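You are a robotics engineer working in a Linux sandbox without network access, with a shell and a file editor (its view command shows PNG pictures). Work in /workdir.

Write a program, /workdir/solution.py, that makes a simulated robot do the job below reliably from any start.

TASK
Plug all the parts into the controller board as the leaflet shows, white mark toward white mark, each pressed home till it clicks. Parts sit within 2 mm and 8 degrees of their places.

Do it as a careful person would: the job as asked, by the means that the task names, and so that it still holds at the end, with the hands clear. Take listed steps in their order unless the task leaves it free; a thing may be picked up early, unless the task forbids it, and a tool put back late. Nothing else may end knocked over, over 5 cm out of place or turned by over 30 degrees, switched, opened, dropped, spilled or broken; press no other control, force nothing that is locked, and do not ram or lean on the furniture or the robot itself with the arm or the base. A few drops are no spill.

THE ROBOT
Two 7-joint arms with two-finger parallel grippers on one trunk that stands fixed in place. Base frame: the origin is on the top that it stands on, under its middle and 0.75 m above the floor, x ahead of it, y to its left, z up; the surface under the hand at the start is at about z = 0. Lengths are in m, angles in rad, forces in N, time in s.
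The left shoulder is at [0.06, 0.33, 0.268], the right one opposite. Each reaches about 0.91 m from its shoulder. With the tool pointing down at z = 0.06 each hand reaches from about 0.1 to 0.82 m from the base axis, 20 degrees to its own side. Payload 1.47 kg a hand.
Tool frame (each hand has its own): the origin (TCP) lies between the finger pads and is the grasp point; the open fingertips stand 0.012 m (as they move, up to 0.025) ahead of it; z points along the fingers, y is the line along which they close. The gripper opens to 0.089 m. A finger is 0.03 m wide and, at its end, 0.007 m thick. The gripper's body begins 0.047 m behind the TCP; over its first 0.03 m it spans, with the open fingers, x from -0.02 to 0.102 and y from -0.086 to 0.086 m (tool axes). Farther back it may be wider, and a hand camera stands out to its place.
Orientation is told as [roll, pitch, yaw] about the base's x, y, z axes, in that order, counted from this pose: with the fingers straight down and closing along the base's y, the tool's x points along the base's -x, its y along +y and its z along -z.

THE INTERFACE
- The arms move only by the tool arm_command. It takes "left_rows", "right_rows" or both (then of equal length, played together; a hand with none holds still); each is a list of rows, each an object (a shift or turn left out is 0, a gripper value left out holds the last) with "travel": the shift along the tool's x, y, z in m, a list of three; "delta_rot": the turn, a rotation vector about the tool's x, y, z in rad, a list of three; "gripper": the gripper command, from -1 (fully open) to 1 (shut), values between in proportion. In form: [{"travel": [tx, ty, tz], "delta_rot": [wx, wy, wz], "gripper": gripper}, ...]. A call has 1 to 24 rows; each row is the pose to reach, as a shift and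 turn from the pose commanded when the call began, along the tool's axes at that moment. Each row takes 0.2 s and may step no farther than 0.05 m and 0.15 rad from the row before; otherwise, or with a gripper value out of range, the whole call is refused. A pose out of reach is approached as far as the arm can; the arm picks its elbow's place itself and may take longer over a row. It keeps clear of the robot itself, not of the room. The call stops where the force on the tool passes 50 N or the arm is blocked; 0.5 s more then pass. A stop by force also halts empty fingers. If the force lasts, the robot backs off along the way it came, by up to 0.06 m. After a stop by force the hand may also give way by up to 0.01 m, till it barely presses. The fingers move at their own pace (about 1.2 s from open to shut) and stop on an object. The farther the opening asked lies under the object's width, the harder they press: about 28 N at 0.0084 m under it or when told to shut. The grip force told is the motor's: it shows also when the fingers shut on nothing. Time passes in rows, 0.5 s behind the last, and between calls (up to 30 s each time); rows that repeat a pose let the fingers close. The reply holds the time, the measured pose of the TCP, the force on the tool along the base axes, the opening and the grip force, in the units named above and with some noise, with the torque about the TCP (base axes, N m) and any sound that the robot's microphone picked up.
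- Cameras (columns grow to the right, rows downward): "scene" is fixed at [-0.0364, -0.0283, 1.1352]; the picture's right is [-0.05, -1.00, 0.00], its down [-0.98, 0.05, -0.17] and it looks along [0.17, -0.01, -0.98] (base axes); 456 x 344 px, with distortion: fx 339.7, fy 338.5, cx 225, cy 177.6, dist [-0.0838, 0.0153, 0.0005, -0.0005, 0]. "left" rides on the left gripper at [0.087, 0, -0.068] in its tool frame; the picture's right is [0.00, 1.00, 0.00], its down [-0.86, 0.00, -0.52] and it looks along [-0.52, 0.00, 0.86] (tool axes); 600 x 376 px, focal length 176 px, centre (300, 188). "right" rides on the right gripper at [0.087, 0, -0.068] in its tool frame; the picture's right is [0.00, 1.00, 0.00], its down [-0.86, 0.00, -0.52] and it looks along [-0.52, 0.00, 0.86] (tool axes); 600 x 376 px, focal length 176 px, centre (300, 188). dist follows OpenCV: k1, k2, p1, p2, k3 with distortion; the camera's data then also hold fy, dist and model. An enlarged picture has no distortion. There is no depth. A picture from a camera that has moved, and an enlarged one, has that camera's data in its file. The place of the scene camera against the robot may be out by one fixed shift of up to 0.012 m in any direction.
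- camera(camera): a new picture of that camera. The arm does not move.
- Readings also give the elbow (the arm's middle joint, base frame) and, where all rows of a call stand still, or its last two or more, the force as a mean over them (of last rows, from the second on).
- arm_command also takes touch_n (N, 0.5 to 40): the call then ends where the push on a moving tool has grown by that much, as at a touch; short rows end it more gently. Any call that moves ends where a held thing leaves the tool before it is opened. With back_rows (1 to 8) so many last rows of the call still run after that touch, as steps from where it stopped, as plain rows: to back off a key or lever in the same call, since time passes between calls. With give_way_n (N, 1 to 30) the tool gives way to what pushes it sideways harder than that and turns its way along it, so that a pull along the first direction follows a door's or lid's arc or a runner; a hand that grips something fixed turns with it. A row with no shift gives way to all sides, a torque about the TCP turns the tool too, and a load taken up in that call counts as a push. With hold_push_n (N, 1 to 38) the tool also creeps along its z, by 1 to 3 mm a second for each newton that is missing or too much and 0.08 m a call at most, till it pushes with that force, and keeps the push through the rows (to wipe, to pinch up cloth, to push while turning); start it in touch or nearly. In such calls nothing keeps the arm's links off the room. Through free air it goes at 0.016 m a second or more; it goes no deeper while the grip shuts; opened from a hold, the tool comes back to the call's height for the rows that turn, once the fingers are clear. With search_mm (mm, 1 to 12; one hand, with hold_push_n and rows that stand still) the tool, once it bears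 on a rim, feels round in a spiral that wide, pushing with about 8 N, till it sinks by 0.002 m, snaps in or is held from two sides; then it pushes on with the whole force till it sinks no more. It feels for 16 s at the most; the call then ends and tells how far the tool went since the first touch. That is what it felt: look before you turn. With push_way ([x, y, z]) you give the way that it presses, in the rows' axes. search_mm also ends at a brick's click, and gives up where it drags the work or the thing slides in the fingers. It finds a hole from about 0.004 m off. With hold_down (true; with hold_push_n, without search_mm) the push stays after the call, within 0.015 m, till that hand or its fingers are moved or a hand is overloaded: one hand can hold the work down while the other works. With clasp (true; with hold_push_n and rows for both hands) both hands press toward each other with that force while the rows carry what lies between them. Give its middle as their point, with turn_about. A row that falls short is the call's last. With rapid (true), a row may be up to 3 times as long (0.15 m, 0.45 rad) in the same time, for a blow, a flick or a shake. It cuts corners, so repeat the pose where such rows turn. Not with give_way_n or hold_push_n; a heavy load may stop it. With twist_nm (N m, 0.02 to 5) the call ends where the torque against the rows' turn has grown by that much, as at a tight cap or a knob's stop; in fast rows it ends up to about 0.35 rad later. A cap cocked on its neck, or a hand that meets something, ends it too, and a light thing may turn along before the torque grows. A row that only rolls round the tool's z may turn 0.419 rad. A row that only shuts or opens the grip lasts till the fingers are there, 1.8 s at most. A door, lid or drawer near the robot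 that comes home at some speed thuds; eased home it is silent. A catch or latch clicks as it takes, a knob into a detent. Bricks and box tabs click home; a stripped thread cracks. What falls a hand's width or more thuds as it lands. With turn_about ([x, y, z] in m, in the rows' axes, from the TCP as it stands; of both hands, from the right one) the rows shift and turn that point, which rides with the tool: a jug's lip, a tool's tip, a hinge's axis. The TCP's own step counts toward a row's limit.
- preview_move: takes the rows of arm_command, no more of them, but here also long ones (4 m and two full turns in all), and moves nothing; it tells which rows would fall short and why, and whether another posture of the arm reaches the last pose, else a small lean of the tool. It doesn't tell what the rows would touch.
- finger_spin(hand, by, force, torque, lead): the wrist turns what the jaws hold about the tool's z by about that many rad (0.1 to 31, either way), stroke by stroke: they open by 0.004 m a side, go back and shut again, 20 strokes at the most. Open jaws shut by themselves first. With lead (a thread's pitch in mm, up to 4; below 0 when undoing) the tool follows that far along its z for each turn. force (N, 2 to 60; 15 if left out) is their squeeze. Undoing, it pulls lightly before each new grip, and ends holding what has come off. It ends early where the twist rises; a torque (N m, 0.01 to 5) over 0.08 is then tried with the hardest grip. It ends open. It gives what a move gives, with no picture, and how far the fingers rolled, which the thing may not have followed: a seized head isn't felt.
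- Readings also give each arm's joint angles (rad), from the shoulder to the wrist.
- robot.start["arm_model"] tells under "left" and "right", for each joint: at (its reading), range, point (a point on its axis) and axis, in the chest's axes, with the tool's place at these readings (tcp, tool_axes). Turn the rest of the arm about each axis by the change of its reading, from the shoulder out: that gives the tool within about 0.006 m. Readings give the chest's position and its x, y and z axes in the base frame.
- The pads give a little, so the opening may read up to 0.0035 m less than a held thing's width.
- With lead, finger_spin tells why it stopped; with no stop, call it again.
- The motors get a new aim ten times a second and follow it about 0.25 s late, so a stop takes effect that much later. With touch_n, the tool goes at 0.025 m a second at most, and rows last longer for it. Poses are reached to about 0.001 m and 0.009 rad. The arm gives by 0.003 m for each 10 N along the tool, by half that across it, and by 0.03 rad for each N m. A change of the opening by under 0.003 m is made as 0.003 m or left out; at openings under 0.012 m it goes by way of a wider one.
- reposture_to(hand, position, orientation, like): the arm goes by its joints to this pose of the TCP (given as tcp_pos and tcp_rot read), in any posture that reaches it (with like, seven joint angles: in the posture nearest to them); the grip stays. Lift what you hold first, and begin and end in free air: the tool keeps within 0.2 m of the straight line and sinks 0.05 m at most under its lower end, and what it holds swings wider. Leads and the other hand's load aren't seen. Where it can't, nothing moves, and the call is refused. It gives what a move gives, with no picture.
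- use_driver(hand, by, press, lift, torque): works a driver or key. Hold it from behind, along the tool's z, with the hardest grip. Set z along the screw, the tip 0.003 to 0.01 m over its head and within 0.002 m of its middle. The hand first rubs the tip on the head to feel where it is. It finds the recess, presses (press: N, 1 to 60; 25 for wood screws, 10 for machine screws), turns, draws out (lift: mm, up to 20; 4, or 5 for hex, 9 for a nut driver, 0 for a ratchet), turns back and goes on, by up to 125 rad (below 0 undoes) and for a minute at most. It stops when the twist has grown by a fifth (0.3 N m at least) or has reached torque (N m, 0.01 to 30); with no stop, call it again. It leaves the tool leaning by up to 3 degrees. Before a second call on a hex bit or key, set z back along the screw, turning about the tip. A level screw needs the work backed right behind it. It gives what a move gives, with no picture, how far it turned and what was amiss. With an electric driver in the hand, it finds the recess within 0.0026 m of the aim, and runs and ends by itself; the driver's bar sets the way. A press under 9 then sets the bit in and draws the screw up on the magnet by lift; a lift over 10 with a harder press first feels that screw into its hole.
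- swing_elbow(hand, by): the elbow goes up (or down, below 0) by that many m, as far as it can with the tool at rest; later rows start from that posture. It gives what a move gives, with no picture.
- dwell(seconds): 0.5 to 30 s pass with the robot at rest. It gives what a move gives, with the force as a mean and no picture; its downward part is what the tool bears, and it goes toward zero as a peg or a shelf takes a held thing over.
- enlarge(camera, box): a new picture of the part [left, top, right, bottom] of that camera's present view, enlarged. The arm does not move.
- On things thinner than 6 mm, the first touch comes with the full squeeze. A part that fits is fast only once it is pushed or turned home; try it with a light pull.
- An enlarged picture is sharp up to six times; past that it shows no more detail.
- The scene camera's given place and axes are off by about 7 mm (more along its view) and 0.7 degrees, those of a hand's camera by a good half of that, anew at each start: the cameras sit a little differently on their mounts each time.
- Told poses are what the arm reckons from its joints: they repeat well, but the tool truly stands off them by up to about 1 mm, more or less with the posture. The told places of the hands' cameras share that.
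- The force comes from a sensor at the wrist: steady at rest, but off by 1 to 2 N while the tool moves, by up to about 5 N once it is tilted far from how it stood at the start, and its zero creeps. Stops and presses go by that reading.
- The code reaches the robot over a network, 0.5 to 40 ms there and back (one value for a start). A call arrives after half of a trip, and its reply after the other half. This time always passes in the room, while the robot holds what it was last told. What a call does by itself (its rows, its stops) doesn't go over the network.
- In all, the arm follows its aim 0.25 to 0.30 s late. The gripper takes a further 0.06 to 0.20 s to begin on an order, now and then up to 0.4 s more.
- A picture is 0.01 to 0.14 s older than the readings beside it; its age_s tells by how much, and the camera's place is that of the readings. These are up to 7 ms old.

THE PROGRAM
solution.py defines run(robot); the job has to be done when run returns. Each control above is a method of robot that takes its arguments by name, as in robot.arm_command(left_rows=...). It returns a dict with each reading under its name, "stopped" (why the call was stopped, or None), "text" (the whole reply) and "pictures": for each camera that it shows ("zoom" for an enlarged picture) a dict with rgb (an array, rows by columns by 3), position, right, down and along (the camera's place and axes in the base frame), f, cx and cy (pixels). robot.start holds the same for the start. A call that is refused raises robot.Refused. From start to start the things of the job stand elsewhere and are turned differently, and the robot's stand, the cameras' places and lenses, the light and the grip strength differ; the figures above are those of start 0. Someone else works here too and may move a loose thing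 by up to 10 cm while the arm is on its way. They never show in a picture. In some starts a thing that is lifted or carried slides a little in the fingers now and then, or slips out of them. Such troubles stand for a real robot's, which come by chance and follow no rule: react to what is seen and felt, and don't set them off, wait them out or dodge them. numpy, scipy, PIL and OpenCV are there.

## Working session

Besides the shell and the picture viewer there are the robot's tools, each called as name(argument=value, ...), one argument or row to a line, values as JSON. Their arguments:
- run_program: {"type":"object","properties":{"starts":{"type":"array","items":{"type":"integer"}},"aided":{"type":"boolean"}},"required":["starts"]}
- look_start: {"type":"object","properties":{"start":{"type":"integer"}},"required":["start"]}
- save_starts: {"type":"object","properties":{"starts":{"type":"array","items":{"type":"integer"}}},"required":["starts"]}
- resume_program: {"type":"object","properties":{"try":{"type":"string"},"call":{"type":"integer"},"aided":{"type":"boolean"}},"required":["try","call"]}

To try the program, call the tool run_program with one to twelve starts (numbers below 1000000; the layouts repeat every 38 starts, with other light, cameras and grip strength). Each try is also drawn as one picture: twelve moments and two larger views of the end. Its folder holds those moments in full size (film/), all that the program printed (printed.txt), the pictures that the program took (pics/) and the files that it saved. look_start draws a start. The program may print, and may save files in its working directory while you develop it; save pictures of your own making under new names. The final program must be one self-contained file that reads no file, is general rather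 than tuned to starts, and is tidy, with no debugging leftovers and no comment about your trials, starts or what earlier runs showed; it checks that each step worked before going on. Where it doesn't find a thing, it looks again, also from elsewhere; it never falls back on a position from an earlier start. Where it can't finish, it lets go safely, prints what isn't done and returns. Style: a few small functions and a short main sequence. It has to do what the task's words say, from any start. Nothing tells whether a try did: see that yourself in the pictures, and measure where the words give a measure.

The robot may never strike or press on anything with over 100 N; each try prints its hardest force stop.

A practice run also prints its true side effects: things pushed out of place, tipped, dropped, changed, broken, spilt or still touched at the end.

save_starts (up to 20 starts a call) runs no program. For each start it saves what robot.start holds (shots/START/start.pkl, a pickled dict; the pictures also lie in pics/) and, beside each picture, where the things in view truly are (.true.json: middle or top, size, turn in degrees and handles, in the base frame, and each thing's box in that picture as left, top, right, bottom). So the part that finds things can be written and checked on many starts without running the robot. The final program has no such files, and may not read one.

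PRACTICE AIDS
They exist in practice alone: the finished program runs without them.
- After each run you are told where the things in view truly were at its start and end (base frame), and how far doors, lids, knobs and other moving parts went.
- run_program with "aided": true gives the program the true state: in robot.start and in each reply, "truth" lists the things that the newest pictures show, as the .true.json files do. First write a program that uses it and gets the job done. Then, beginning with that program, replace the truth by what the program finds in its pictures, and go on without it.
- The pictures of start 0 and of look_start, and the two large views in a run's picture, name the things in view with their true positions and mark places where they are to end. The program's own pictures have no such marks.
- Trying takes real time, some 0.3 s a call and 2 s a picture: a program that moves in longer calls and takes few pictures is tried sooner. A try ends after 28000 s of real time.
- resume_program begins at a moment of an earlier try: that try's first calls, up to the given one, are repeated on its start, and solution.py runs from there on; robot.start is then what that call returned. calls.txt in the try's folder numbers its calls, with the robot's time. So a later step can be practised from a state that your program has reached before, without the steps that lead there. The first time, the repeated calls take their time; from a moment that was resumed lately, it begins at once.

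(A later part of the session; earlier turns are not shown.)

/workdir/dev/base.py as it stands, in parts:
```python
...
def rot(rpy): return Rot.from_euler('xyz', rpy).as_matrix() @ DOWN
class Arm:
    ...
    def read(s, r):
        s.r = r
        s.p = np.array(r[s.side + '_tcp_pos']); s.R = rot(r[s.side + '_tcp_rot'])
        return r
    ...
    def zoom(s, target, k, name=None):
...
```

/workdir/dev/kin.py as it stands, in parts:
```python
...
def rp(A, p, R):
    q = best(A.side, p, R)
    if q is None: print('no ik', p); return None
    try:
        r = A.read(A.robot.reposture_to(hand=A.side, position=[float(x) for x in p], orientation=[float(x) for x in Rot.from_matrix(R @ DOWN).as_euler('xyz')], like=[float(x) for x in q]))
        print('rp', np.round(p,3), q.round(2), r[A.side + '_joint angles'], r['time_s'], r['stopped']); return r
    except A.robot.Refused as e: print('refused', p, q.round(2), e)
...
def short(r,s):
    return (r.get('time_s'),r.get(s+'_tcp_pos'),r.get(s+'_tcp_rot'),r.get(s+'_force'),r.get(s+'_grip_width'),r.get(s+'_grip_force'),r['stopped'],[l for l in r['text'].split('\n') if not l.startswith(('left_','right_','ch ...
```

run_program(
  starts=[0,38],
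)

```text
start 0: the program ran to its end; ended at 68 s after 52 calls; force stops 0; side effects: none; picture: runs/008_start0/film.png
truly, at the start (base frame, m): plug-in relay middle [0.393, 0.216, 0.016], turned 5.0 degrees; plug-in relay middle [0.282, 0.244, 0.016], turned 30.0 degrees; plug-in relay middle [0.439, -0.232, 0.016], turned 134.0 degrees; smoothing capacitor middle [0.386, -0.195, 0.016], turned 159.0 degrees; smoothing capacitor middle [0.304, -0.344, 0.016], turned -68.0 degrees; two-way terminal plug middle [0.489, 0.408, 0.008], turned 18.0 degrees; three-way terminal plug middle [0.252, 0.394, 0.013], turned 35.0 degrees; four-way terminal plug middle [0.3, -0.238, 0.013], turned -154.0 degrees; yellow plug-in fuse middle [0.496, -0.115, 0.005], turned -171.0 degrees; red plug-in fuse middle [0.203, -0.413, 0.009], turned -24.0 degrees; motor driver module middle [0.297, 0.514, 0.008], turned -144.0 degrees; motor driver module middle [0.357, 0.281, 0.013], turned -129.0 degrees; processor module middle [0.061, -0.145, 0.008], turned -83.0 degrees; plug-in buzzer middle [0.372, -0.305, 0.015], turned 76.0 degrees; display module middle [0.224, 0.242, 0.014], turned -117.0 degrees; orange pointer knob middle [0.227, -0.252, 0.014], turned -179.0 degrees
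truly, at the end (base frame, m): plug-in relay middle [0.393, 0.216, 0.016], turned 5.0 degrees; plug-in relay middle [0.282, 0.244, 0.016], turned 30.0 degrees; plug-in relay middle [0.439, -0.232, 0.016], turned 134.0 degrees; smoothing capacitor middle [0.386, -0.195, 0.016], turned 159.0 degrees; smoothing capacitor middle [0.304, -0.344, 0.016], turned -68.0 degrees; two-way terminal plug middle [0.489, 0.408, 0.008], turned 18.0 degrees; three-way terminal plug middle [0.252, 0.394, 0.013], turned 35.0 degrees; four-way terminal plug middle [0.3, -0.238, 0.013], turned -154.0 degrees; yellow plug-in fuse middle [0.496, -0.115, 0.005], turned -171.0 degrees; red plug-in fuse middle [0.203, -0.413, 0.009], turned -24.0 degrees; motor driver module middle [0.297, 0.514, 0.008], turned -144.0 degrees; motor driver module middle [0.357, 0.281, 0.013], turned -129.0 degrees; processor module middle [0.061, -0.145, 0.008], turned -83.0 degrees; plug-in buzzer middle [0.372, -0.305, 0.015], turned 76.0 degrees; display module middle [0.224, 0.242, 0.014], turned -117.0 degrees; orange pointer knob middle [0.227, -0.252, 0.014], turned -179.0 degrees
anded pose now lies on the row's line, as far along as the tool got"])
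(40.4, [0.4004, 0.3602, 0.0292], [0.0, 0.003, 1.569], [0.1, 0.4, 0.3], 0.0, 23.0, None, []) [-0.079, 0.023, -0.01, 2.712, 0.007, 0.407, -1.669]
0.6 (46.0, [0.4007, 0.36, 0.0302], [0.0, 0.002, 1.567], [0.1, 0.1, 0.3], 0.018, 0.1, "stopped in row 5 (left hand): the force on the tool changed by as much as was asked; the commanded pose now lies on the row's line, as far along as the tool got", ["stopped in row 5 (left hand): the force on the tool changed by as much as was asked; the commanded pose now lies on the row's line, as far along as the tool got"])
(47.1, [0.4006, 0.36, 0.0302], [-0.002, 0.002, 1.567], [0.1, 0.1, 0.2], 0.018, 0.1, None, []) [-0.077, 0.019, -0.012, 2.712, 0.007, 0.41, -1.669]
0.3 (52.7, [0.4004, 0.3605, 0.0295], [-0.002, 0.002, 1.568], [0.1, -0.1, 0.8], 0.0308, 0.1, "stopped in row 5 (left hand): the force on the tool changed by as much as was asked; the commanded pose now lies on the row's line, as far along as the tool got", ["stopped in row 5 (left hand): the force on the tool changed by as much as was asked; the commanded pose now lies on the row's line, as far along as the tool got"])
(53.8, [0.4003, 0.3605, 0.0295], [-0.002, 0.002, 1.568], [0.2, 0.0, 0.5], 0.0308, 0.1, None, []) [-0.075, 0.021, -0.014, 2.712, 0.005, 0.408, -1.669]
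0 (59.5, [0.401, 0.361, 0.0286], [-0.002, 0.002, 1.567], [0.2, -0.1, 0.7], 0.0439, 0.0, "stopped in row 5 (left hand): the force on the tool changed by as much as was asked; the commanded pose now lies on the row's line, as far along as the tool got", ["stopped in row 5 (left hand): the force on the tool changed by as much as was asked; the commanded pose now lies on the row's line, as far along as the tool got"])
(60.5, [0.4009, 0.3609, 0.0286], [-0.002, 0.002, 1.567], [0.3, 0.1, 0.4], 0.0439, 0.1, None, []) [-0.075, 0.026, -0.016, 2.712, 0.007, 0.403, -1.67]
-0.3 (66.5, [0.4009, 0.3597, 0.0261], [0.0, 0.0, 1.569], [0.2, -0.3, 0.9], 0.058, 0.2, "stopped in row 6 (left hand): the force on the tool changed by as much as was asked; the commanded pose now lies on the row's line, as far along as the tool got", ["stopped in row 6 (left hand): the force on the tool changed by as much as was asked; the commanded pose now lies on the row's line, as far along as the tool got"])
(67.5, [0.4009, 0.3597, 0.0261], [0.0, 0.0, 1.569], [-0.2, 0.1, 0.5], 0.058, 0.2, None, []) [-0.072, 0.033, -0.014, 2.71, 0.002, 0.398, -1.66]
ended 1798771574.7645535

start 38: the program ran to its end; ended at 68 s after 52 calls; force stops 0; side effects: none; picture: runs/008_start38/film.png
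truly, at the start (base frame, m): plug-in relay middle [0.393, 0.216, 0.016], turned 5.0 degrees; plug-in relay middle [0.282, 0.244, 0.016], turned 30.0 degrees; plug-in relay middle [0.439, -0.232, 0.016], turned 134.0 degrees; smoothing capacitor middle [0.386, -0.195, 0.016], turned 159.0 degrees; smoothing capacitor middle [0.304, -0.344, 0.016], turned -68.0 degrees; two-way terminal plug middle [0.489, 0.408, 0.008], turned 18.0 degrees; three-way terminal plug middle [0.252, 0.394, 0.013], turned 35.0 degrees; four-way terminal plug middle [0.3, -0.238, 0.013], turned -154.0 degrees; yellow plug-in fuse middle [0.496, -0.115, 0.005], turned -171.0 degrees; red plug-in fuse middle [0.203, -0.413, 0.009], turned -24.0 degrees; motor driver module middle [0.297, 0.514, 0.008], turned -144.0 degrees; motor driver module middle [0.357, 0.281, 0.013], turned -129.0 degrees; processor module middle [0.061, -0.145, 0.008], turned -83.0 degrees; plug-in buzzer middle [0.372, -0.305, 0.015], turned 76.0 degrees; display module middle [0.224, 0.242, 0.014], turned -117.0 degrees; orange pointer knob middle [0.227, -0.252, 0.014], turned -179.0 degrees
truly, at the end (base frame, m): plug-in relay middle [0.393, 0.216, 0.016], turned 5.0 degrees; plug-in relay middle [0.282, 0.244, 0.016], turned 30.0 degrees; plug-in relay middle [0.439, -0.232, 0.016], turned 134.0 degrees; smoothing capacitor middle [0.386, -0.195, 0.016], turned 159.0 degrees; smoothing capacitor middle [0.304, -0.344, 0.016], turned -68.0 degrees; two-way terminal plug middle [0.489, 0.408, 0.008], turned 18.0 degrees; three-way terminal plug middle [0.252, 0.394, 0.013], turned 35.0 degrees; four-way terminal plug middle [0.3, -0.238, 0.013], turned -154.0 degrees; yellow plug-in fuse middle [0.496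, -0.115, 0.005], turned -171.0 degrees; red plug-in fuse middle [0.203, -0.413, 0.009], turned -24.0 degrees; motor driver module middle [0.297, 0.514, 0.008], turned -144.0 degrees; motor driver module middle [0.357, 0.281, 0.013], turned -129.0 degrees; processor module middle [0.061, -0.145, 0.008], turned -83.0 degrees; plug-in buzzer middle [0.372, -0.305, 0.015], turned 76.0 degrees; display module middle [0.224, 0.242, 0.014], turned -117.0 degrees; orange pointer knob middle [0.227, -0.252, 0.014], turned -179.0 degrees
anded pose now lies on the row's line, as far along as the tool got"])
(40.8, [0.4, 0.3604, 0.0293], [0.002, 0.0, 1.569], [-0.3, -0.1, 0.5], 0.0, 22.5, None, []) [-0.084, 0.021, -0.005, 2.712, 0.0, 0.41, -1.662]
0.6 (46.6, [0.4002, 0.3603, 0.0304], [0.002, 0.0, 1.569], [-0.6, 0.2, 0.7], 0.0181, 0.0, "stopped in row 5 (left hand): the force on the tool changed by as much as was asked; the commanded pose now lies on the row's line, as far along as the tool got", ["stopped in row 5 (left hand): the force on the tool changed by as much as was asked; the commanded pose now lies on the row's line, as far along as the tool got"])
(47.7, [0.4002, 0.3603, 0.0304], [0.0, 0.0, 1.569], [-0.5, 0.2, 0.4], 0.0181, 0.0, None, []) [-0.082, 0.017, -0.007, 2.712, -0.002, 0.414, -1.662]
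0.3 (53.3, [0.4009, 0.3593, 0.0299], [0.0, 0.0, 1.569], [-0.3, 0.1, 0.5], 0.0308, 0.0, "stopped in row 5 (left hand): the force on the tool changed by as much as was asked; the commanded pose now lies on the row's line, as far along as the tool got", ["stopped in row 5 (left hand): the force on the tool changed by as much as was asked; the commanded pose now lies on the row's line, as far along as the tool got"])
(54.3, [0.4008, 0.3593, 0.0299], [0.0, 0.0, 1.569], [-0.2, -0.1, 0.3], 0.0308, 0.1, None, []) [-0.079, 0.021, -0.007, 2.71, -0.002, 0.41, -1.658]
0 (59.8, [0.3998, 0.3603, 0.0286], [0.0, 0.0, 1.569], [-0.4, 0.3, 0.6], 0.0441, 0.4, "stopped in row 5 (left hand): the force on the tool changed by as much as was asked; the commanded pose now lies on the row's line, as far along as the tool got", ["stopped in row 5 (left hand): the force on the tool changed by as much as was asked; the commanded pose now lies on the row's line, as far along as the tool got"])
(60.8, [0.3998, 0.3603, 0.0287], [0.0, 0.0, 1.569], [-0.5, 0.2, 0.5], 0.0441, 0.3, None, []) [-0.079, 0.021, -0.01, 2.716, -0.002, 0.405, -1.662]
-0.3 (66.6, [0.4003, 0.3597, 0.0264], [-0.002, -0.002, 1.569], [-0.3, 0.1, 1.0], 0.058, 0.4, "stopped in row 5 (left hand): the force on the tool changed by as much as was asked; the commanded pose now lies on the row's line, as far along as the tool got", ["stopped in row 5 (left hand): the force on the tool changed by as much as was asked; the commanded pose now lies on the row's line, as far along as the tool got"])
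(67.6, [0.4003, 0.3597, 0.0264], [-0.002, -0.002, 1.569], [-0.3, 0.0, 0.9], 0.058, 0.1, None, []) [-0.077, 0.031, -0.01, 2.714, -0.002, 0.396, -1.66]
ended 1798771581.6901145
```

```bash
cd /workdir; grep -h "began\|refused\|no ik" runs/008_start*/printed.txt; python3 -c "
import pickle
from PIL import Image
out=pickle.load(open('runs/008_start0/out.pkl','rb'))
o=Image.new('RGB',(1800,752))
for i,(z,p,R,w) in enumerate(out): o.paste(Image.fromarray(z['rgb']).rotate(180),(600*(i%3),376*(i//3))); print(i,z['position'],z['along'],z['right'],z['f'])
o.save('/tmp/a.png')"
```

```text
began 1798771471.5329533
refused [ 0.07014522 -0.13662284  0.1614835 ] [ 1.51  0.17  0.11  2.01 -0.18  1.11  2.45] it found no way there; nothing moved
began 1798771469.787721
refused [ 0.07014522 -0.13662284  0.1614835 ] [ 1.51  0.17  0.11  2.01 -0.18  1.11  2.45] it found no way there; nothing moved
0 [ 0.2993 -0.2094  0.2794] [-0.0012  0.9996 -0.0272] [-1.     -0.0013 -0.0018] 281.2
1 [ 0.2993 -0.2094  0.2794] [-0.0013  0.9996 -0.0272] [-1.     -0.0013 -0.0017] 281.2
2 [ 0.3597 -0.0517  0.2648] [-0.9019  0.1293 -0.4122] [-1.422e-01 -9.898e-01  8.000e-04] 175.7
3 [ 0.1828 -0.1879  0.2228] [-0.4906  0.1719 -0.8543] [-0.3329 -0.943   0.0013] 1054.3
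4 [0.2728 0.4088 0.3671] [ 0.4572  0.2467 -0.8545] [-0.4785  0.8781 -0.0025] 1054.3
5 [0.2728 0.4088 0.3671] [ 0.4572  0.2467 -0.8545] [-0.4785  0.8781 -0.0025] 175.7
```

View /tmp/a.png

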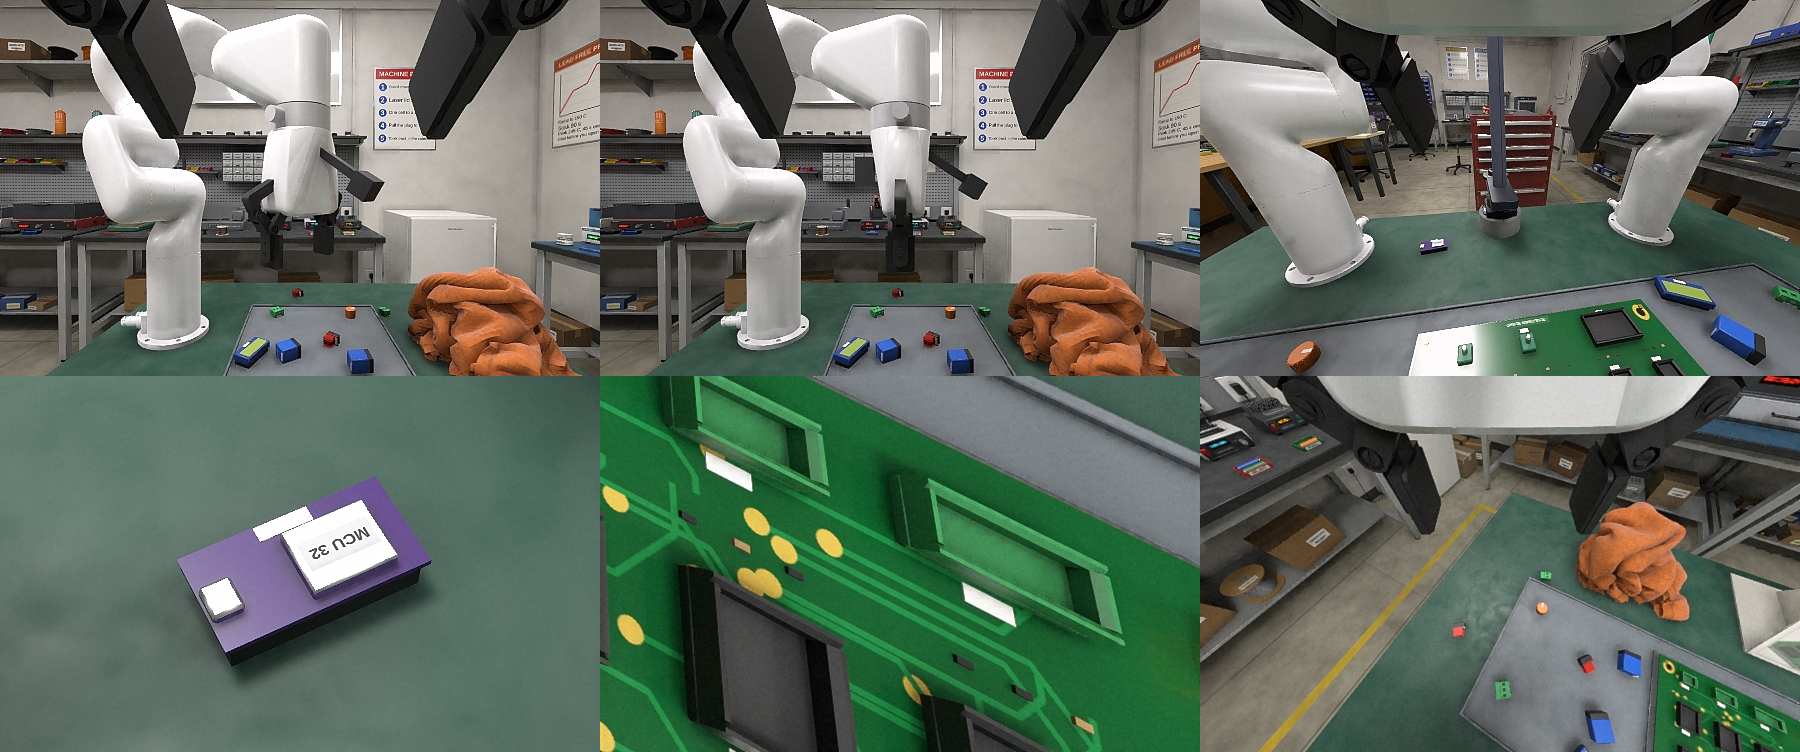

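```bash
cd /workdir; cat > dev/ba.py <<'E'
import pickle,numpy as np,cv2
from scipy.spatial.transform import Rotation as Rot
from scipy.optimize import least_squares
np.set_printoptions(precision=2,suppress=True,linewidth=170)
out=pickle.load(open('runs/006_start0/out.pkl','rb'))
def cam(z,e):
    C=np.array([z['right'],z['down'],z['along']]).T; u,_,v=np.linalg.svd(C); C=u@v
    return z['position']+C@e[:3], C@Rot.from_rotvec(e[3:]).as_matrix()
def proj(z,e,P):
    o,C=cam(z,e); d=(P-o)@C; return d[...,:2]/d[...,2:]*z['f']+[z['cx']-.5,z['cy']-.5]
def back(z,e,uv,h):
    o,C=cam(z,e); r=C@np.r_[(np.array(uv)-[z['cx']-.5,z['cy']-.5])/z['f'],1]; return o+r*(h-o[2])/r[2]
if __name__=='__main__':
  obs=[]
  for side,k,z,r in out:
    im=cv2.GaussianBlur(z['rgb'],(0,0),0.8); m=im.min(2)
    top=cv2.morphologyEx(m,cv2.MORPH_TOPHAT,np.ones((35,35),'u1'))
    n,lab,st,c=cv2.connectedComponentsWithStats((top>75).astype('u1'))
    for i in range(1,n):
        if st[i,4]<60 or st[i,0]==0 or st[i,1]==0 or st[i,0]+st[i,2]>=600 or st[i,1]+st[i,3]>=376: continue
        ys,xs=np.nonzero(lab==i); hull=cv2.convexHull(np.c_[xs,ys])[:,0]
        W=np.array([back(z,np.zeros(6),h,0.016)[:2] for h in hull])*1000
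        (cx,cy),(a,b),ang=cv2.minAreaRect(W.astype('f4'))
        if 9<max(a,b)<14 and 3.5<min(a,b)<6 and st[i,4]>0.85*cv2.contourArea(hull): obs.append((side,z,c[i],np.array([cx,cy]),k,max(a,b),min(a,b)))
  cl=[]; idx=[]
  for o in obs:
    for j,c in enumerate(cl):
        if np.linalg.norm(c-o[3])<16: idx.append(j); break
    else: cl.append(o[3]); idx.append(len(cl)-1)
  n=len(cl); print(len(obs),n,np.bincount(idx),np.median([o[5:] for o in obs],0))
  def res(x):
    E={'left':x[:6],'right':x[6:12]}; M=x[13:].reshape(-1,2)
    return np.concatenate([(back(o[1],E[o[0]],o[2],x[12])[:2]-M[j])*1000 for o,j in zip(obs,idx)])
  s=least_squares(res,np.r_[np.zeros(12),0.016,np.array(cl).ravel()/1000],loss='soft_l1',f_scale=0.3)
  print(s.x[:6]*1000,s.x[6:12]*1000,s.x[12]*1000); M=s.x[13:].reshape(-1,2)*1000
  print(sorted([tuple((m-[330,10]).round(1).tolist()) for m in M],key=lambda m:(-round(m[0]/25),-m[1])))
  r=res(s.x).reshape(-1,2)
  for side in ('left','right'):
    for k in range(6):
        m=[i for i,o in enumerate(obs) if o[0]==side and o[4]==k]; print(side,k,len(m),r[m].mean(0),r[m].std(0))
  pickle.dump(s.x,open('/tmp/ba.pkl','wb'))
E
python3 dev/ba.py
```

```text
279 21 [28 18 33 24 34 15 25 12 18 22 12 13  2  3 10  2  2  1  1  3  1] [10.19  4.13]
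[ 2.02  3.14 -0.73  1.7   4.34  6.1 ] [ 0.01 -1.26  3.11 -5.55  2.65  4.08] 17.460876873955527
[(117.5, 50.3), (99.8, 129.4), (68.9, 118.9), (69.1, 69.2), (69.0, 14.7), (53.3, -181.3), (36.1, 125.1), (24.4, 71.9), (6.1, 119.1), (5.8, 69.6), (5.6, 19.9), (9.6, -44.5), (9.4, -98.7), (-37.1, -82.6), (-43.4, 119.3), (-43.6, 69.7), (-45.5, -11.6), (-97.1, 89.1), (-90.7, -14.0), (-90.6, -83.6), (-105.3, -258.2)]
left 0 26 [-0.24  0.3 ] [0.11 0.16]
left 1 23 [-0.2   0.31] [0.26 0.23]
left 2 22 [-0.04  0.63] [0.12 0.23]
left 3 27 [-0.44  0.78] [0.24 0.32]
left 4 35 [-0.43 -0.21] [0.2  2.18]
left 5 18 [0.39 0.39] [1.18 0.72]
right 0 22 [ 0.3  -0.75] [0.11 0.18]
right 1 24 [-0.04 -0.48] [0.16 0.22]
right 2 27 [ 0.49 -0.19] [1.12 0.45]
right 3 22 [ 0.78 -0.61] [0.2  0.25]
right 4 23 [ 0.51 -0.83] [2.08 1.72]
right 5 10 [ 0.49 -0.19] [0.38 0.12]
```

```bash
cd /workdir; cat > dev/ba2.py <<'E'
exec(open('dev/ba.py').read().split("  def res(x)")[0].replace("if __name__=='__main__':","if 1:"))
good=[j for j in range(n) if np.bincount(idx)[j]>=10]
M0=np.array([[69,118.9],[69,69.2],[69,14.7],[6,119],[5.8,69.6],[5.6,19.9],[9.5,-44.5],[9.4,-98.7],[-37.1,-82.6],[-43.4,119.3],[-43.6,69.7],[-45.5,-11.6],[-97.1,89.1],[-90.7,-14],[-90.6,-83.6]])
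O=[(o,np.linalg.norm(M0+[330,10]-o[3],axis=1)) for o in obs]; O=[(o,d.argmin()) for o,d in O if d.min()<7]
def res(x):
    E={'left':x[:6],'right':x[6:12]}; M=x[18:].reshape(-1,2); B={'left':x[12:15],'right':x[15:18]}
    return np.concatenate([(back(o[1],E[o[0]],o[2],B[o[0]][2])[:2]-M[j]-B[o[0]][:2])*1000 for o,j in O]+[1000*(x[12:14]+x[15:17])])
s=least_squares(res,np.r_[np.zeros(12),0,0,0.017,0,0,0.017,(M0+[330,10]).ravel()/1000],loss='soft_l1',f_scale=0.3)
print(s.x[:18].reshape(-1,3)*1000); print((s.x[18:].reshape(-1,2)*1000-[330,10]).round(2).tolist())
r=res(s.x)[:-2].reshape(-1,2)
for side in ('left','right'):
    print(side,[np.median(r[[i for i,(o,j) in enumerate(O) if o[0]==side and o[4]==k]],0).round(2).tolist() for k in range(6)])
pickle.dump(s.x,open('/tmp/ba.pkl','wb'))
E
python3 dev/ba2.py
cat > dev/epi.py <<'E'
# sharpest-plane search: warp several views of a socket to heights and show the mean
exec(open('dev/ba.py').read().split("if __name__")[0])
import sys
x=pickle.load(open('/tmp/ba.pkl','rb')); E={'left':x[:6],'right':x[6:12]}; B={'left':x[12:15],'right':x[15:18]}
def ortho(side,z,c,h,half,s):
    a=(np.arange(int(2*half[1]*s))+.5)/s-half[1]; b=(np.arange(int(2*half[0]*s))+.5)/s-half[0]
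    Y,X=np.meshgrid(-a,-b); P=np.stack([X+c[0]+330,Y+c[1]+10,0*X+h],-1)/1000+B[side]
    uv=proj(z,E[side],P).astype('f4'); return cv2.remap(z['rgb'],uv[...,0],uv[...,1],cv2.INTER_CUBIC).astype('f4'),((uv>0)&(uv<[599,375])).all(-1)
if __name__=='__main__':
  acc=0;w=0
  for side,k,z,r in out:
    if k==0:
        im,ok=ortho(side,z,(0,0),8.0,(115,160),5); acc=acc+im*ok[...,None]; w=w+ok[...,None]
  o=(255*(acc/np.maximum(w,1)/255).clip(0,1)**.7).astype('u1')[...,::-1].copy()
  for v in range(-150,151,10):
    cv2.line(o,(800-v*5,0),(800-v*5,1150),(0,255,255) if v%50==0 else (200,100,0),1); cv2.line(o,(0,575-v*5),(1600,575-v*5),(0,255,255) if v%50==0 else (200,100,0),1)
  cv2.imwrite('/tmp/a.png',o)
E
python3 dev/epi.py
```

```text
279 21 [28 18 33 24 34 15 25 12 18 22 12 13  2  3 10  2  2  1  1  3  1] [10.19  4.13]
[[ 3.05  2.71 -3.61]
 [ 1.    2.33 -5.63]
 [-0.01 -1.33  1.75]
 [-6.78  2.5  -6.74]
 [-0.48  0.67 17.29]
 [ 0.48 -0.67 16.91]]
[[68.67, 120.54], [69.04, 70.58], [69.48, 15.58], [4.79, 120.05], [5.1, 70.15], [5.51, 20.13], [10.26, -44.75], [10.65, -99.75], [-35.9, -84.79], [-45.09, 119.73], [-44.75, 69.72], [-45.69, -12.23], [-98.64, 89.31], [-91.16, -15.53], [-90.64, -85.48]]
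left [[-0.05, 0.05], [-0.0, 0.09], [0.0, -0.02], [-0.05, -0.01], [0.03, -0.08], [0.19, -0.03]]
right [[0.1, -0.1], [0.05, 0.11], [0.1, 0.12], [-0.16, 0.04], [-0.12, -0.25], [-0.03, -0.1]]
```

View /tmp/a.png

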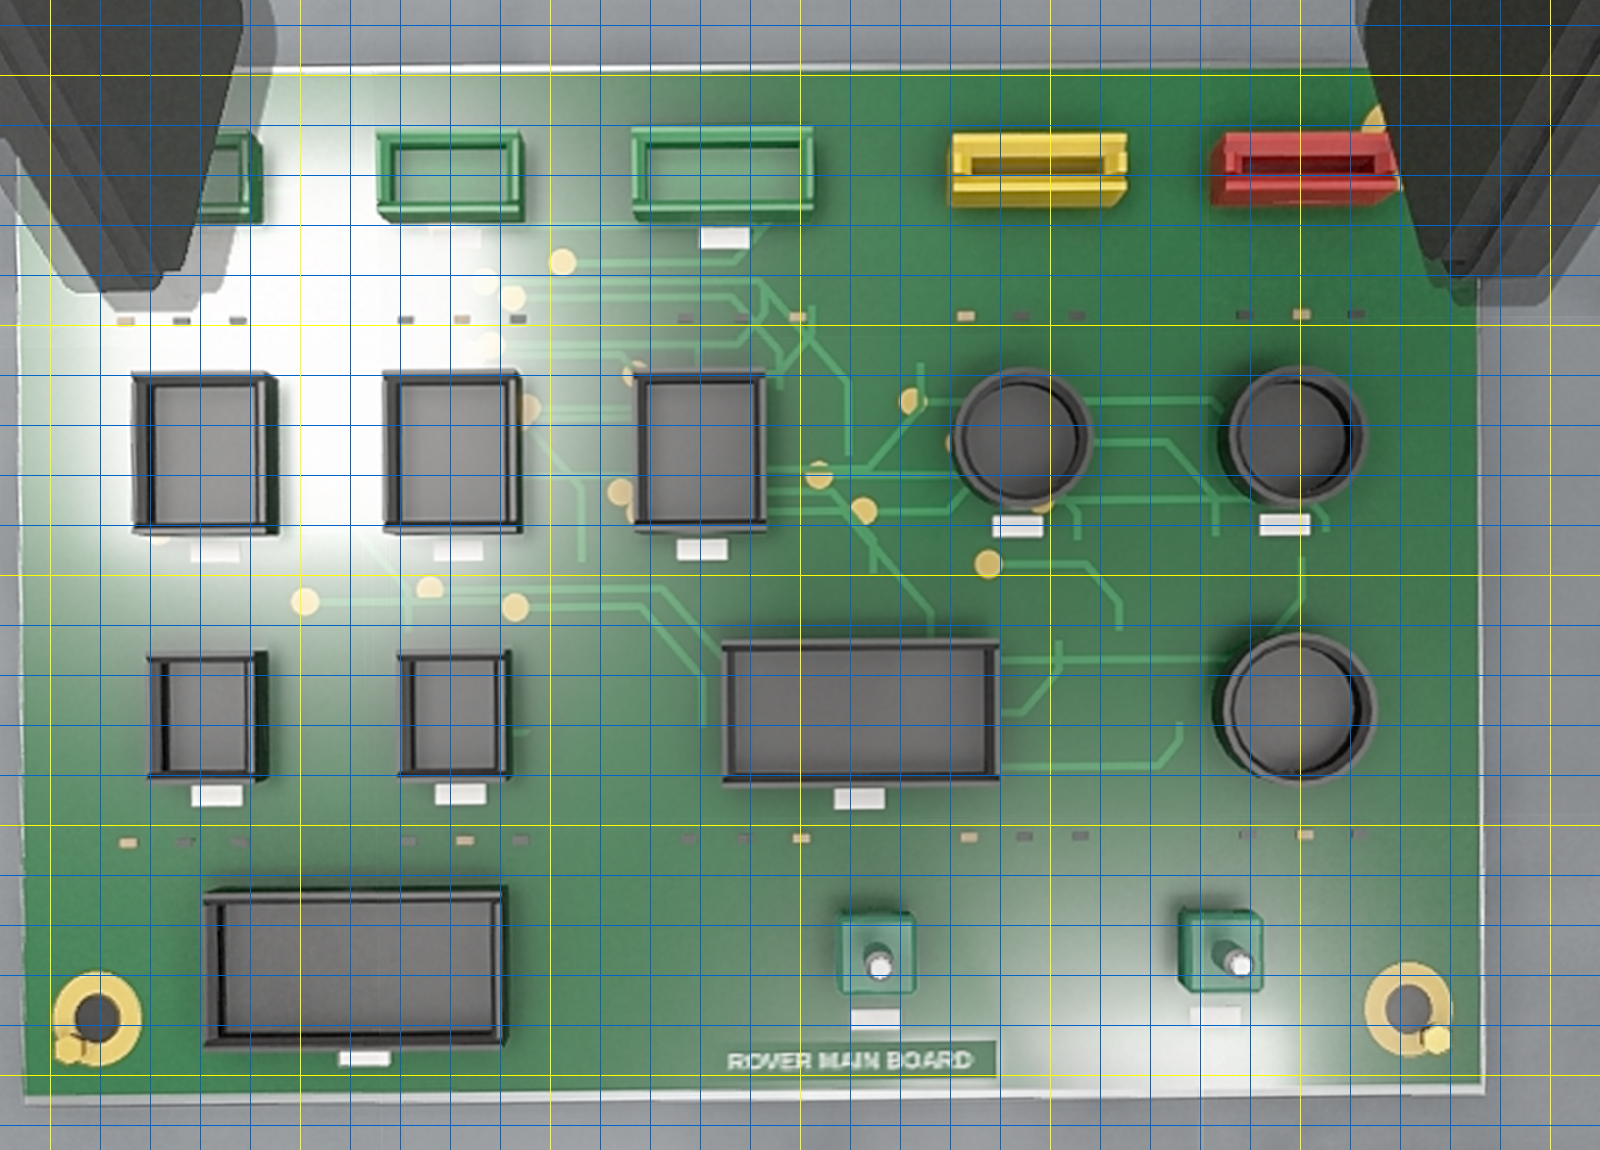

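```bash
cd /workdir; cat > dev/e5.py <<'E'
LOG=open('log.txt','w')
_p=print
def print(*a): _p(*a,file=LOG,flush=True)
def grip(w): return float(np.clip(1-w/0.0445,-1,1))
def sock(x,y,side='right'):
    a=0.0077; o={'right':(0.48,-0.67),'left':(-0.48,0.67)}[side]
    return np.array([330+o[0]+x*np.cos(a)-y*np.sin(a),10+o[1]+y*np.cos(a)+x*np.sin(a)])/1000
def rel(A,d,n=1,hold=0,w=(0,0,0),g=None,**kw):
    d=A.R.T@np.array(d,float); w=A.R.T@np.array(w,float)
    rows=[dict(travel=list(d*min(k,n)/n),delta_rot=list(w*min(k,n)/n)) for k in range(1,n+hold+1)]
    if g is not None:
        for r in rows: r['gripper']=grip(g)
    return A.read(A.robot.arm_command(**{A.side+'_rows':rows},**kw))
def sh(tag,A):
    t=short(A.r,A.side); print(tag,*t[:6],(t[6] or '')[:60],[x[:150] for x in t[7] if not x.startswith('stopped')])
def run(robot):
    L, R = Arm(robot, 'left'), Arm(robot, 'right')
    rp(L,[0.33,0.45,0.3],rot([0,0,1.0]))
    A=R
    for name,c,yaw0,yaw1,w,zg,s in (('buzzer',(0.372,-0.305),-1.57,-1.57,0.025,0.0395,sock(-27,-100)),('knob',(0.227,-0.252),-3.14,-1.57,0.021,0.036,sock(-75.5,-85))):
        rp(A,[*c,0.11],rot([0,0,yaw0])); rel(A,[0,0,0],g=w+0.016)
        rel(A,[0,0,zg-0.11],2); sh('down',A)
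        rel(A,[0,0,0],g=0); sh('shut',A)
        rel(A,[0,0,0.07],2); sh('up',A); A.zoom(A.p-[0,0,0.025],4)
        rp(A,[*s,0.09],rot([0,0,yaw1])); sh('hover',A)
        for i in range(3): A.read(robot.dwell(seconds=0.5)); sh('dwell',A)
        for i in range(4): rel(A,[0,0,-0.003]); sh('step',A)
        A.zoom(A.p-[0,0,0.035],3)
        rel(A,[0,0,-0.04],20,touch_n=3); sh('touch',A)
        for i in range(22):
            rel(A,[0,0,-0.001],1,2); sh('push',A)
            if A.r[A.side+'_force'][2]>38: break
        A.zoom(A.p-[0,0,0.035],3)
        rel(A,[0,0,0.008],2); sh('ease',A)
        rel(A,[0,0,0.002],1,2); sh('pull',A)
        rel(A,[0,0,0],g=w+0.012); sh('open',A)
        rel(A,[0,0,0.05],2); A.zoom([*s,0.025],4)
E
cat dev/base.py dev/kin.py dev/e5.py > solution.py
```

```text
(no output)
```

run_program(
  starts=[0],
)

```text
start 0: the program ran to its end; ended at 93 s after 89 calls; force stops 1, the hardest at 130 N; side effects: none; picture: runs/009_start0/film.png
truly, at the start (base frame, m): plug-in relay middle [0.393, 0.216, 0.016], turned 5.0 degrees; plug-in relay middle [0.282, 0.244, 0.016], turned 30.0 degrees; plug-in relay middle [0.439, -0.232, 0.016], turned 134.0 degrees; smoothing capacitor middle [0.386, -0.195, 0.016], turned 159.0 degrees; smoothing capacitor middle [0.304, -0.344, 0.016], turned -68.0 degrees; two-way terminal plug middle [0.489, 0.408, 0.008], turned 18.0 degrees; three-way terminal plug middle [0.252, 0.394, 0.013], turned 35.0 degrees; four-way terminal plug middle [0.3, -0.238, 0.013], turned -154.0 degrees; yellow plug-in fuse middle [0.496, -0.115, 0.005], turned -171.0 degrees; red plug-in fuse middle [0.203, -0.413, 0.009], turned -24.0 degrees; motor driver module middle [0.297, 0.514,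 0.008], turned -144.0 degrees; motor driver module middle [0.357, 0.281, 0.013], turned -129.0 degrees; processor module middle [0.061, -0.145, 0.008], turned -83.0 degrees; plug-in buzzer middle [0.372, -0.305, 0.015], turned 76.0 degrees; display module middle [0.224, 0.242, 0.014], turned -117.0 degrees; orange pointer knob middle [0.227, -0.252, 0.014], turned -179.0 degrees
truly, at the end (base frame, m): plug-in relay middle [0.394, 0.217, 0.016], turned 6.0 degrees; plug-in relay middle [0.283, 0.245, 0.016], turned 32.0 degrees; plug-in relay middle [0.44, -0.231, 0.016], turned 137.0 degrees; smoothing capacitor middle [0.386, -0.195, 0.016], turned 159.0 degrees; smoothing capacitor middle [0.305, -0.344, 0.016], turned -68.0 degrees; two-way terminal plug middle [0.489, 0.408, 0.008], turned 18.0 degrees; three-way terminal plug middle [0.252, 0.395, 0.013], turned 35.0 degrees; four-way terminal plug middle [0.301, -0.238, 0.013], turned -154.0 degrees; yellow plug-in fuse middle [0.496, -0.115, 0.005], turned -171.0 degrees; red plug-in fuse middle [0.203, -0.413, 0.009], turned -25.0 degrees; motor driver module middle [0.297, 0.514, 0.008], turned -144.0 degrees; motor driver module middle [0.357, 0.281, 0.013], turned -129.0 degrees; processor module middle [0.061, -0.145, 0.008], turned -83.0 degrees; plug-in buzzer middle [0.255, -0.079, 0.036], turned 64.0 degrees; display module middle [0.225, 0.242, 0.014], turned -117.0 degrees; orange pointer knob middle [0.227, -0.252, 0.014], turned -179.0 degrees
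```

```bash
cd /workdir; cat $(ls -d runs/* | tail -1)/log.txt | cut -c1-260
```

```text
rp [0.33 0.45 0.3 ] [-0.29 -0.64 -0.09  2.39 -0.06  1.38 -2.5 ] [-0.293, -0.637, -0.098, 2.393, -0.056, 1.386, -2.506] 2.2 None
rp [ 0.372 -0.305  0.11 ] [ 0.06 -0.34  0.02  2.76  0.01  0.73 -1.5 ] [0.073, -0.339, 0.003, 2.758, 0.003, 0.721, -1.494] 4.3 None
down 7.0 [0.3713, -0.3051, 0.0397] [0.0, 0.0, -1.571] [0.0, 0.1, 0.2] 0.0409 0.1  []
shut 8.3 [0.3713, -0.3051, 0.0397] [0.0, 0.0, -1.571] [-0.2, 0.1, 0.2] 0.0248 28.3  []
up 9.3 [0.3712, -0.3053, 0.109] [0.0, 0.0, -1.571] [-0.1, 0.1, -0.4] 0.0248 27.9  []
rp [ 0.304 -0.091  0.09 ] [ 0.76 -0.18  0.01  2.68  0.    0.64 -0.8 ] [0.742, -0.182, 0.035, 2.684, 0.01, 0.639, -0.805] 10.8 None
hover 10.8 [0.3036, -0.0908, 0.0902] [0.0, 0.0, -1.571] [-0.1, 0.1, 0.0] 0.0248 27.1  []
dwell 11.9 [0.3042, -0.0906, 0.09] [0.0, 0.0, -1.571] [-0.1, 0.1, 0.0] 0.0248 27.8  []
dwell 12.9 [0.3042, -0.0906, 0.0901] [0.0, 0.0, -1.571] [-0.1, 0.0, 0.0] 0.0248 27.5  []
dwell 13.9 [0.3042, -0.0906, 0.0901] [0.0, 0.0, -1.571] [-0.1, 0.1, -0.1] 0.0248 27.9  []
step 14.6 [0.3048, -0.0905, 0.0867] [0.0, 0.0, -1.571] [0.0, 0.2, 0.0] 0.0248 28.2  []
step 15.4 [0.3043, -0.0908, 0.084] [0.0, 0.0, -1.571] [-0.3, -0.1, 0.1] 0.0248 28.2  []
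step 16.2 [0.3042, -0.0908, 0.0811] [0.0, 0.0, -1.571] [0.1, 0.0, -0.1] 0.0248 27.3  []
step 16.9 [0.3044, -0.091, 0.078] [0.0, 0.0, -1.571] [-0.2, 0.0, 0.1] 0.0248 27.8  []
touch 19.7 [0.3043, -0.0905, 0.06] [0.0, 0.0, -1.571] [-0.2, 0.3, 0.2] 0.0248 27.7 stopped in row 11 (right hand): the force on the tool change []
push 20.9 [0.3043, -0.0905, 0.0599] [0.002, 0.0, -1.571] [-1.3, -0.6, 2.7] 0.0248 27.8  []
push 22.0 [0.3043, -0.0904, 0.0599] [0.002, 0.0, -1.571] [-2.4, -1.4, 5.2] 0.0248 28.0  []
push 23.2 [0.3043, -0.0904, 0.0599] [0.002, 0.002, -1.569] [-3.3, -0.1, 7.1] 0.0248 28.5  []
push 24.3 [0.3043, -0.0903, 0.0598] [0.002, 0.0, -1.569] [-4.2, -0.8, 9.8] 0.0248 28.3  []
push 25.5 [0.3042, -0.0901, 0.0597] [0.003, 0.002, -1.569] [-5.1, -1.1, 12.0] 0.0248 28.0  []
push 26.6 [0.304, -0.0899, 0.0593] [0.002, 0.002, -1.569] [-5.4, -1.5, 12.1] 0.0248 28.1  []
push 27.8 [0.3034, -0.09, 0.0551] [-0.005, 0.004, -1.569] [-3.0, 0.8, 5.5] 0.0248 27.7  ['heard: snap']
push 29.0 [0.3034, -0.09, 0.0551] [-0.007, 0.004, -1.569] [-5.0, 0.3, 8.9] 0.0248 28.0  []
push 30.1 [0.3035, -0.09, 0.0551] [-0.007, 0.002, -1.569] [-6.0, -0.6, 11.7] 0.0248 28.0  []
push 31.3 [0.3035, -0.0899, 0.0551] [-0.007, 0.002, -1.569] [-6.7, -1.6, 14.4] 0.0248 27.8  []
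push 32.5 [0.3035, -0.0899, 0.0551] [-0.007, 0.002, -1.569] [-7.5, -2.3, 16.9] 0.0248 27.9  []
push 33.6 [0.3036, -0.0899, 0.0551] [-0.007, 0.002, -1.569] [-8.3, -3.2, 19.5] 0.0248 28.2  []
push 34.8 [0.3036, -0.0899, 0.0551] [-0.007, 0.002, -1.569] [-9.1, -4.2, 22.5] 0.0248 28.2  []
push 35.9 [0.3037, -0.0899, 0.055] [-0.007, 0.002, -1.569] [-10.0, -4.7, 24.7] 0.0248 28.0  []
push 37.1 [0.3037, -0.0899, 0.055] [-0.005, 0.0, -1.569] [-10.9, -5.6, 27.8] 0.0248 27.4  []
push 38.2 [0.3038, -0.0898, 0.0549] [-0.005, 0.0, -1.569] [-11.6, -6.3, 30.2] 0.0248 28.0  []
push 39.4 [0.304, -0.0897, 0.0541] [-0.004, 0.002, -1.571] [-9.9, -6.5, 29.2] 0.0248 27.6  []
push 40.6 [0.304, -0.0897, 0.054] [-0.004, 0.002, -1.571] [-9.7, -6.3, 29.2] 0.0248 28.0  []
push 41.7 [0.304, -0.0894, 0.0524] [-0.002, 0.002, -1.569] [-10.1, -6.0, 28.5] 0.0248 27.7  []
push 42.9 [0.3039, -0.0893, 0.052] [0.0, 0.002, -1.569] [-10.8, -5.0, 30.1] 0.0248 27.9  []
push 44.0 [0.3039, -0.0893, 0.052] [0.0, 0.002, -1.569] [-11.4, -5.4, 31.3] 0.0248 27.7  []
push 45.2 [0.304, -0.0893, 0.052] [0.0, 0.002, -1.569] [-12.9, -7.1, 36.9] 0.0248 27.8  []
ease 46.2 [0.304, -0.0893, 0.052] [0.0, 0.002, -1.569] [-6.1, -0.4, 15.7] 0.0248 28.1  []
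pull 47.4 [0.304, -0.0893, 0.052] [0.002, 0.004, -1.569] [-4.3, 1.2, 10.2] 0.0248 27.9  []
open 48.9 [0.3039, -0.0893, 0.052] [0.002, 0.002, -1.569] [-0.2, 0.3, 0.5] 0.0364 0.0  []
refused [0.227, -0.252, 0.11] [-0.02 -1.16  0.6   3.11  0.59  1.19  0.  ] it found no way there; nothing moved
down 51.8 [0.3066, -0.0906, 0.0422] [-0.003, 0.0, -1.565] [-1.5, -1.1, 3.6] 0.0367 0.1 stopped in row 2 (right hand): the force on the tool passed  ['stops so far: 1, the hardest at 130 N']
shut 53.2 [0.3041, -0.0905, 0.0426] [0.0, 0.0, -1.564] [-8.8, -0.7, 7.5] 0.0317 27.8  ['stops so far: 1, the hardest at 130 N']
up 54.1 [0.3048, -0.0919, 0.1123] [-0.005, -0.007, -1.564] [-0.3, 0.5, -11.0] 0.0317 27.6  ['stops so far: 1, the hardest at 130 N']
rp [ 0.256 -0.076  0.09 ] [ 0.79 -0.26  0.14  2.75  0.06  0.64 -0.7 ] [0.778, -0.257, 0.143, 2.752, 0.061, 0.646, -0.705] 55.0 None
hover 55.0 [0.2558, -0.0769, 0.0901] [-0.002, -0.002, -1.569] [0.2, 0.0, -10.1] 0.0311 27.3  ['stops so far: 1, the hardest at 130 N']
dwell 56.0 [0.2557, -0.0768, 0.0902] [-0.002, -0.002, -1.567] [0.6, 0.5, -9.7] 0.0311 26.7  ['stops so far: 1, the hardest at 130 N']
dwell 57.0 [0.2557, -0.0769, 0.0902] [-0.004, -0.002, -1.566] [0.6, 0.2, -10.0] 0.0311 26.9  ['stops so far: 1, the hardest at 130 N']
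dwell 58.1 [0.2556, -0.0769, 0.0901] [-0.003, -0.002, -1.564] [0.1, 0.2, -10.0] 0.0311 26.8  ['stops so far: 1, the hardest at 130 N']
step 58.8 [0.2549, -0.0773, 0.0869] [-0.005, -0.005, -1.566] [-0.6, -2.9, -8.8] 0.0311 27.1  ['stops so far: 1, the hardest at 130 N']
step 59.6 [0.2548, -0.0779, 0.0838] [-0.005, -0.005, -1.564] [-2.0, -4.5, -8.8] 0.0311 26.9  ['stops so far: 1, the hardest at 130 N']
step 60.3 [0.2541, -0.078, 0.0811] [-0.002, -0.004, -1.567] [-3.1, -4.5, -8.3] 0.0311 26.9  ['stops so far: 1, the hardest at 130 N']
step 61.1 [0.2542, -0.0782, 0.0773] [-0.002, -0.004, -1.567] [-2.9, -4.7, -8.4] 0.0311 27.1  ['stops so far: 1, the hardest at 130 N']
touch 62.6 [0.2557, -0.077, 0.0753] [0.005, 0.002, -1.572] [-0.4, 0.2, 0.0] 0.0248 26.0 stopped in row 5 (right hand): the force on the tool changed ['heard: pop', 'stops so far: 1, the hardest at 130 N']
push 63.8 [0.2554, -0.0761, 0.0741] [0.005, 0.0, -1.572] [-0.1, -0.2, 0.1] 0.0248 26.5  ['stops so far: 1, the hardest at 130 N']
push 65.0 [0.2553, -0.0762, 0.073] [0.005, 0.0, -1.572] [-0.4, -0.1, 0.2] 0.0248 26.6  ['stops so far: 1, the hardest at 130 N']
push 66.1 [0.2553, -0.0763, 0.0719] [0.005, 0.0, -1.572] [-0.3, 0.0, 0.0] 0.0248 26.4  ['stops so far: 1, the hardest at 130 N']
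push 67.3 [0.2553, -0.0763, 0.0708] [0.005, 0.0, -1.572] [-0.2, 0.1, 0.0] 0.0248 26.2  ['stops so far: 1, the hardest at 130 N']
push 68.4 [0.2552, -0.0763, 0.0698] [0.005, 0.0, -1.572] [-0.2, 0.1, -0.1] 0.0248 26.2  ['stops so far: 1, the hardest at 130 N']
push 69.6 [0.2553, -0.0762, 0.0698] [0.005, 0.0, -1.572] [-0.2, 0.3, 0.1] 0.0248 26.5  ['stops so far: 1, the hardest at 130 N']
push 70.8 [0.2555, -0.0761, 0.0683] [0.005, 0.0, -1.572] [-0.2, 0.1, 0.1] 0.0248 26.5  ['stops so far: 1, the hardest at 130 N']
push 71.9 [0.2554, -0.0764, 0.0675] [0.005, 0.0, -1.572] [-0.3, -0.1, 0.1] 0.0248 26.3  ['stops so far: 1, the hardest at 130 N']
push 73.1 [0.2557, -0.0767, 0.0671] [0.005, 0.0, -1.572] [0.1, -1.3, 2.6] 0.0248 26.3  ['stops so far: 1, the hardest at 130 N']
push 74.2 [0.2559, -0.0767, 0.0665] [0.005, 0.0, -1.572] [-0.1, -2.4, 4.8] 0.0248 26.6  ['stops so far: 1, the hardest at 130 N']
push 75.4 [0.2559, -0.0768, 0.0663] [0.005, -0.001, -1.572] [-0.1, -3.5, 5.9] 0.0248 26.6  ['stops so far: 1, the hardest at 130 N']
push 76.6 [0.2562, -0.0768, 0.0661] [0.005, -0.004, -1.574] [-1.4, -5.7, 9.3] 0.0248 26.6  ['stops so far: 1, the hardest at 130 N']
push 77.7 [0.2561, -0.0768, 0.0661] [0.007, -0.002, -1.574] [-0.7, -6.9, 11.8] 0.0248 26.3  ['stops so far: 1, the hardest at 130 N']
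push 78.9 [0.2561, -0.0768, 0.0661] [0.009, -0.002, -1.574] [-1.6, -8.0, 14.5] 0.0248 25.9  ['stops so far: 1, the hardest at 130 N']
push 80.0 [0.2561, -0.0768, 0.0661] [0.007, -0.002, -1.574] [-2.2, -9.0, 17.2] 0.0248 26.6  ['stops so far: 1, the hardest at 130 N']
push 81.2 [0.2561, -0.0769, 0.066] [0.009, 0.002, -1.574] [-3.1, -8.1, 18.8] 0.0248 26.5  ['stops so far: 1, the hardest at 130 N']
push 82.4 [0.2561, -0.0768, 0.066] [0.007, -0.002, -1.574] [-3.6, -11.2, 22.5] 0.0248 26.2  ['stops so far: 1, the hardest at 130 N']
push 83.5 [0.2564, -0.0773, 0.0654] [0.005, -0.002, -1.574] [-3.6, -11.3, 22.6] 0.0248 26.7  ['stops so far: 1, the hardest at 130 N']
push 84.7 [0.2561, -0.0778, 0.0645] [0.005, -0.003, -1.574] [-3.6, -12.9, 23.5] 0.0248 26.5  ['stops so far: 1, the hardest at 130 N']
push 85.8 [0.2562, -0.0787, 0.0632] [0.007, -0.005, -1.574] [-3.4, -15.0, 24.0] 0.0248 26.7  ['stops so far: 1, the hardest at 130 N']
push 87.0 [0.2562, -0.0786, 0.0631] [0.007, -0.005, -1.574] [-4.5, -14.1, 26.2] 0.0248 26.4  ['stops so far: 1, the hardest at 130 N']
push 88.2 [0.2561, -0.0786, 0.0628] [0.007, -0.005, -1.574] [-4.9, -15.4, 28.5] 0.0248 26.8  ['stops so far: 1, the hardest at 130 N']
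ease 89.1 [0.256, -0.0785, 0.0628] [0.005, -0.005, -1.572] [-0.8, -7.2, 8.3] 0.0248 26.4  ['stops so far: 1, the hardest at 130 N']
pull 90.3 [0.2561, -0.078, 0.0635] [0.005, -0.004, -1.574] [-0.3, -4.4, 4.0] 0.0248 26.1  ['stops so far: 1, the hardest at 130 N']
open 91.9 [0.256, -0.0781, 0.0634] [0.005, -0.004, -1.574] [-0.3, -0.1, 0.0] 0.0328 0.1  ['stops so far: 1, the hardest at 130 N']
```

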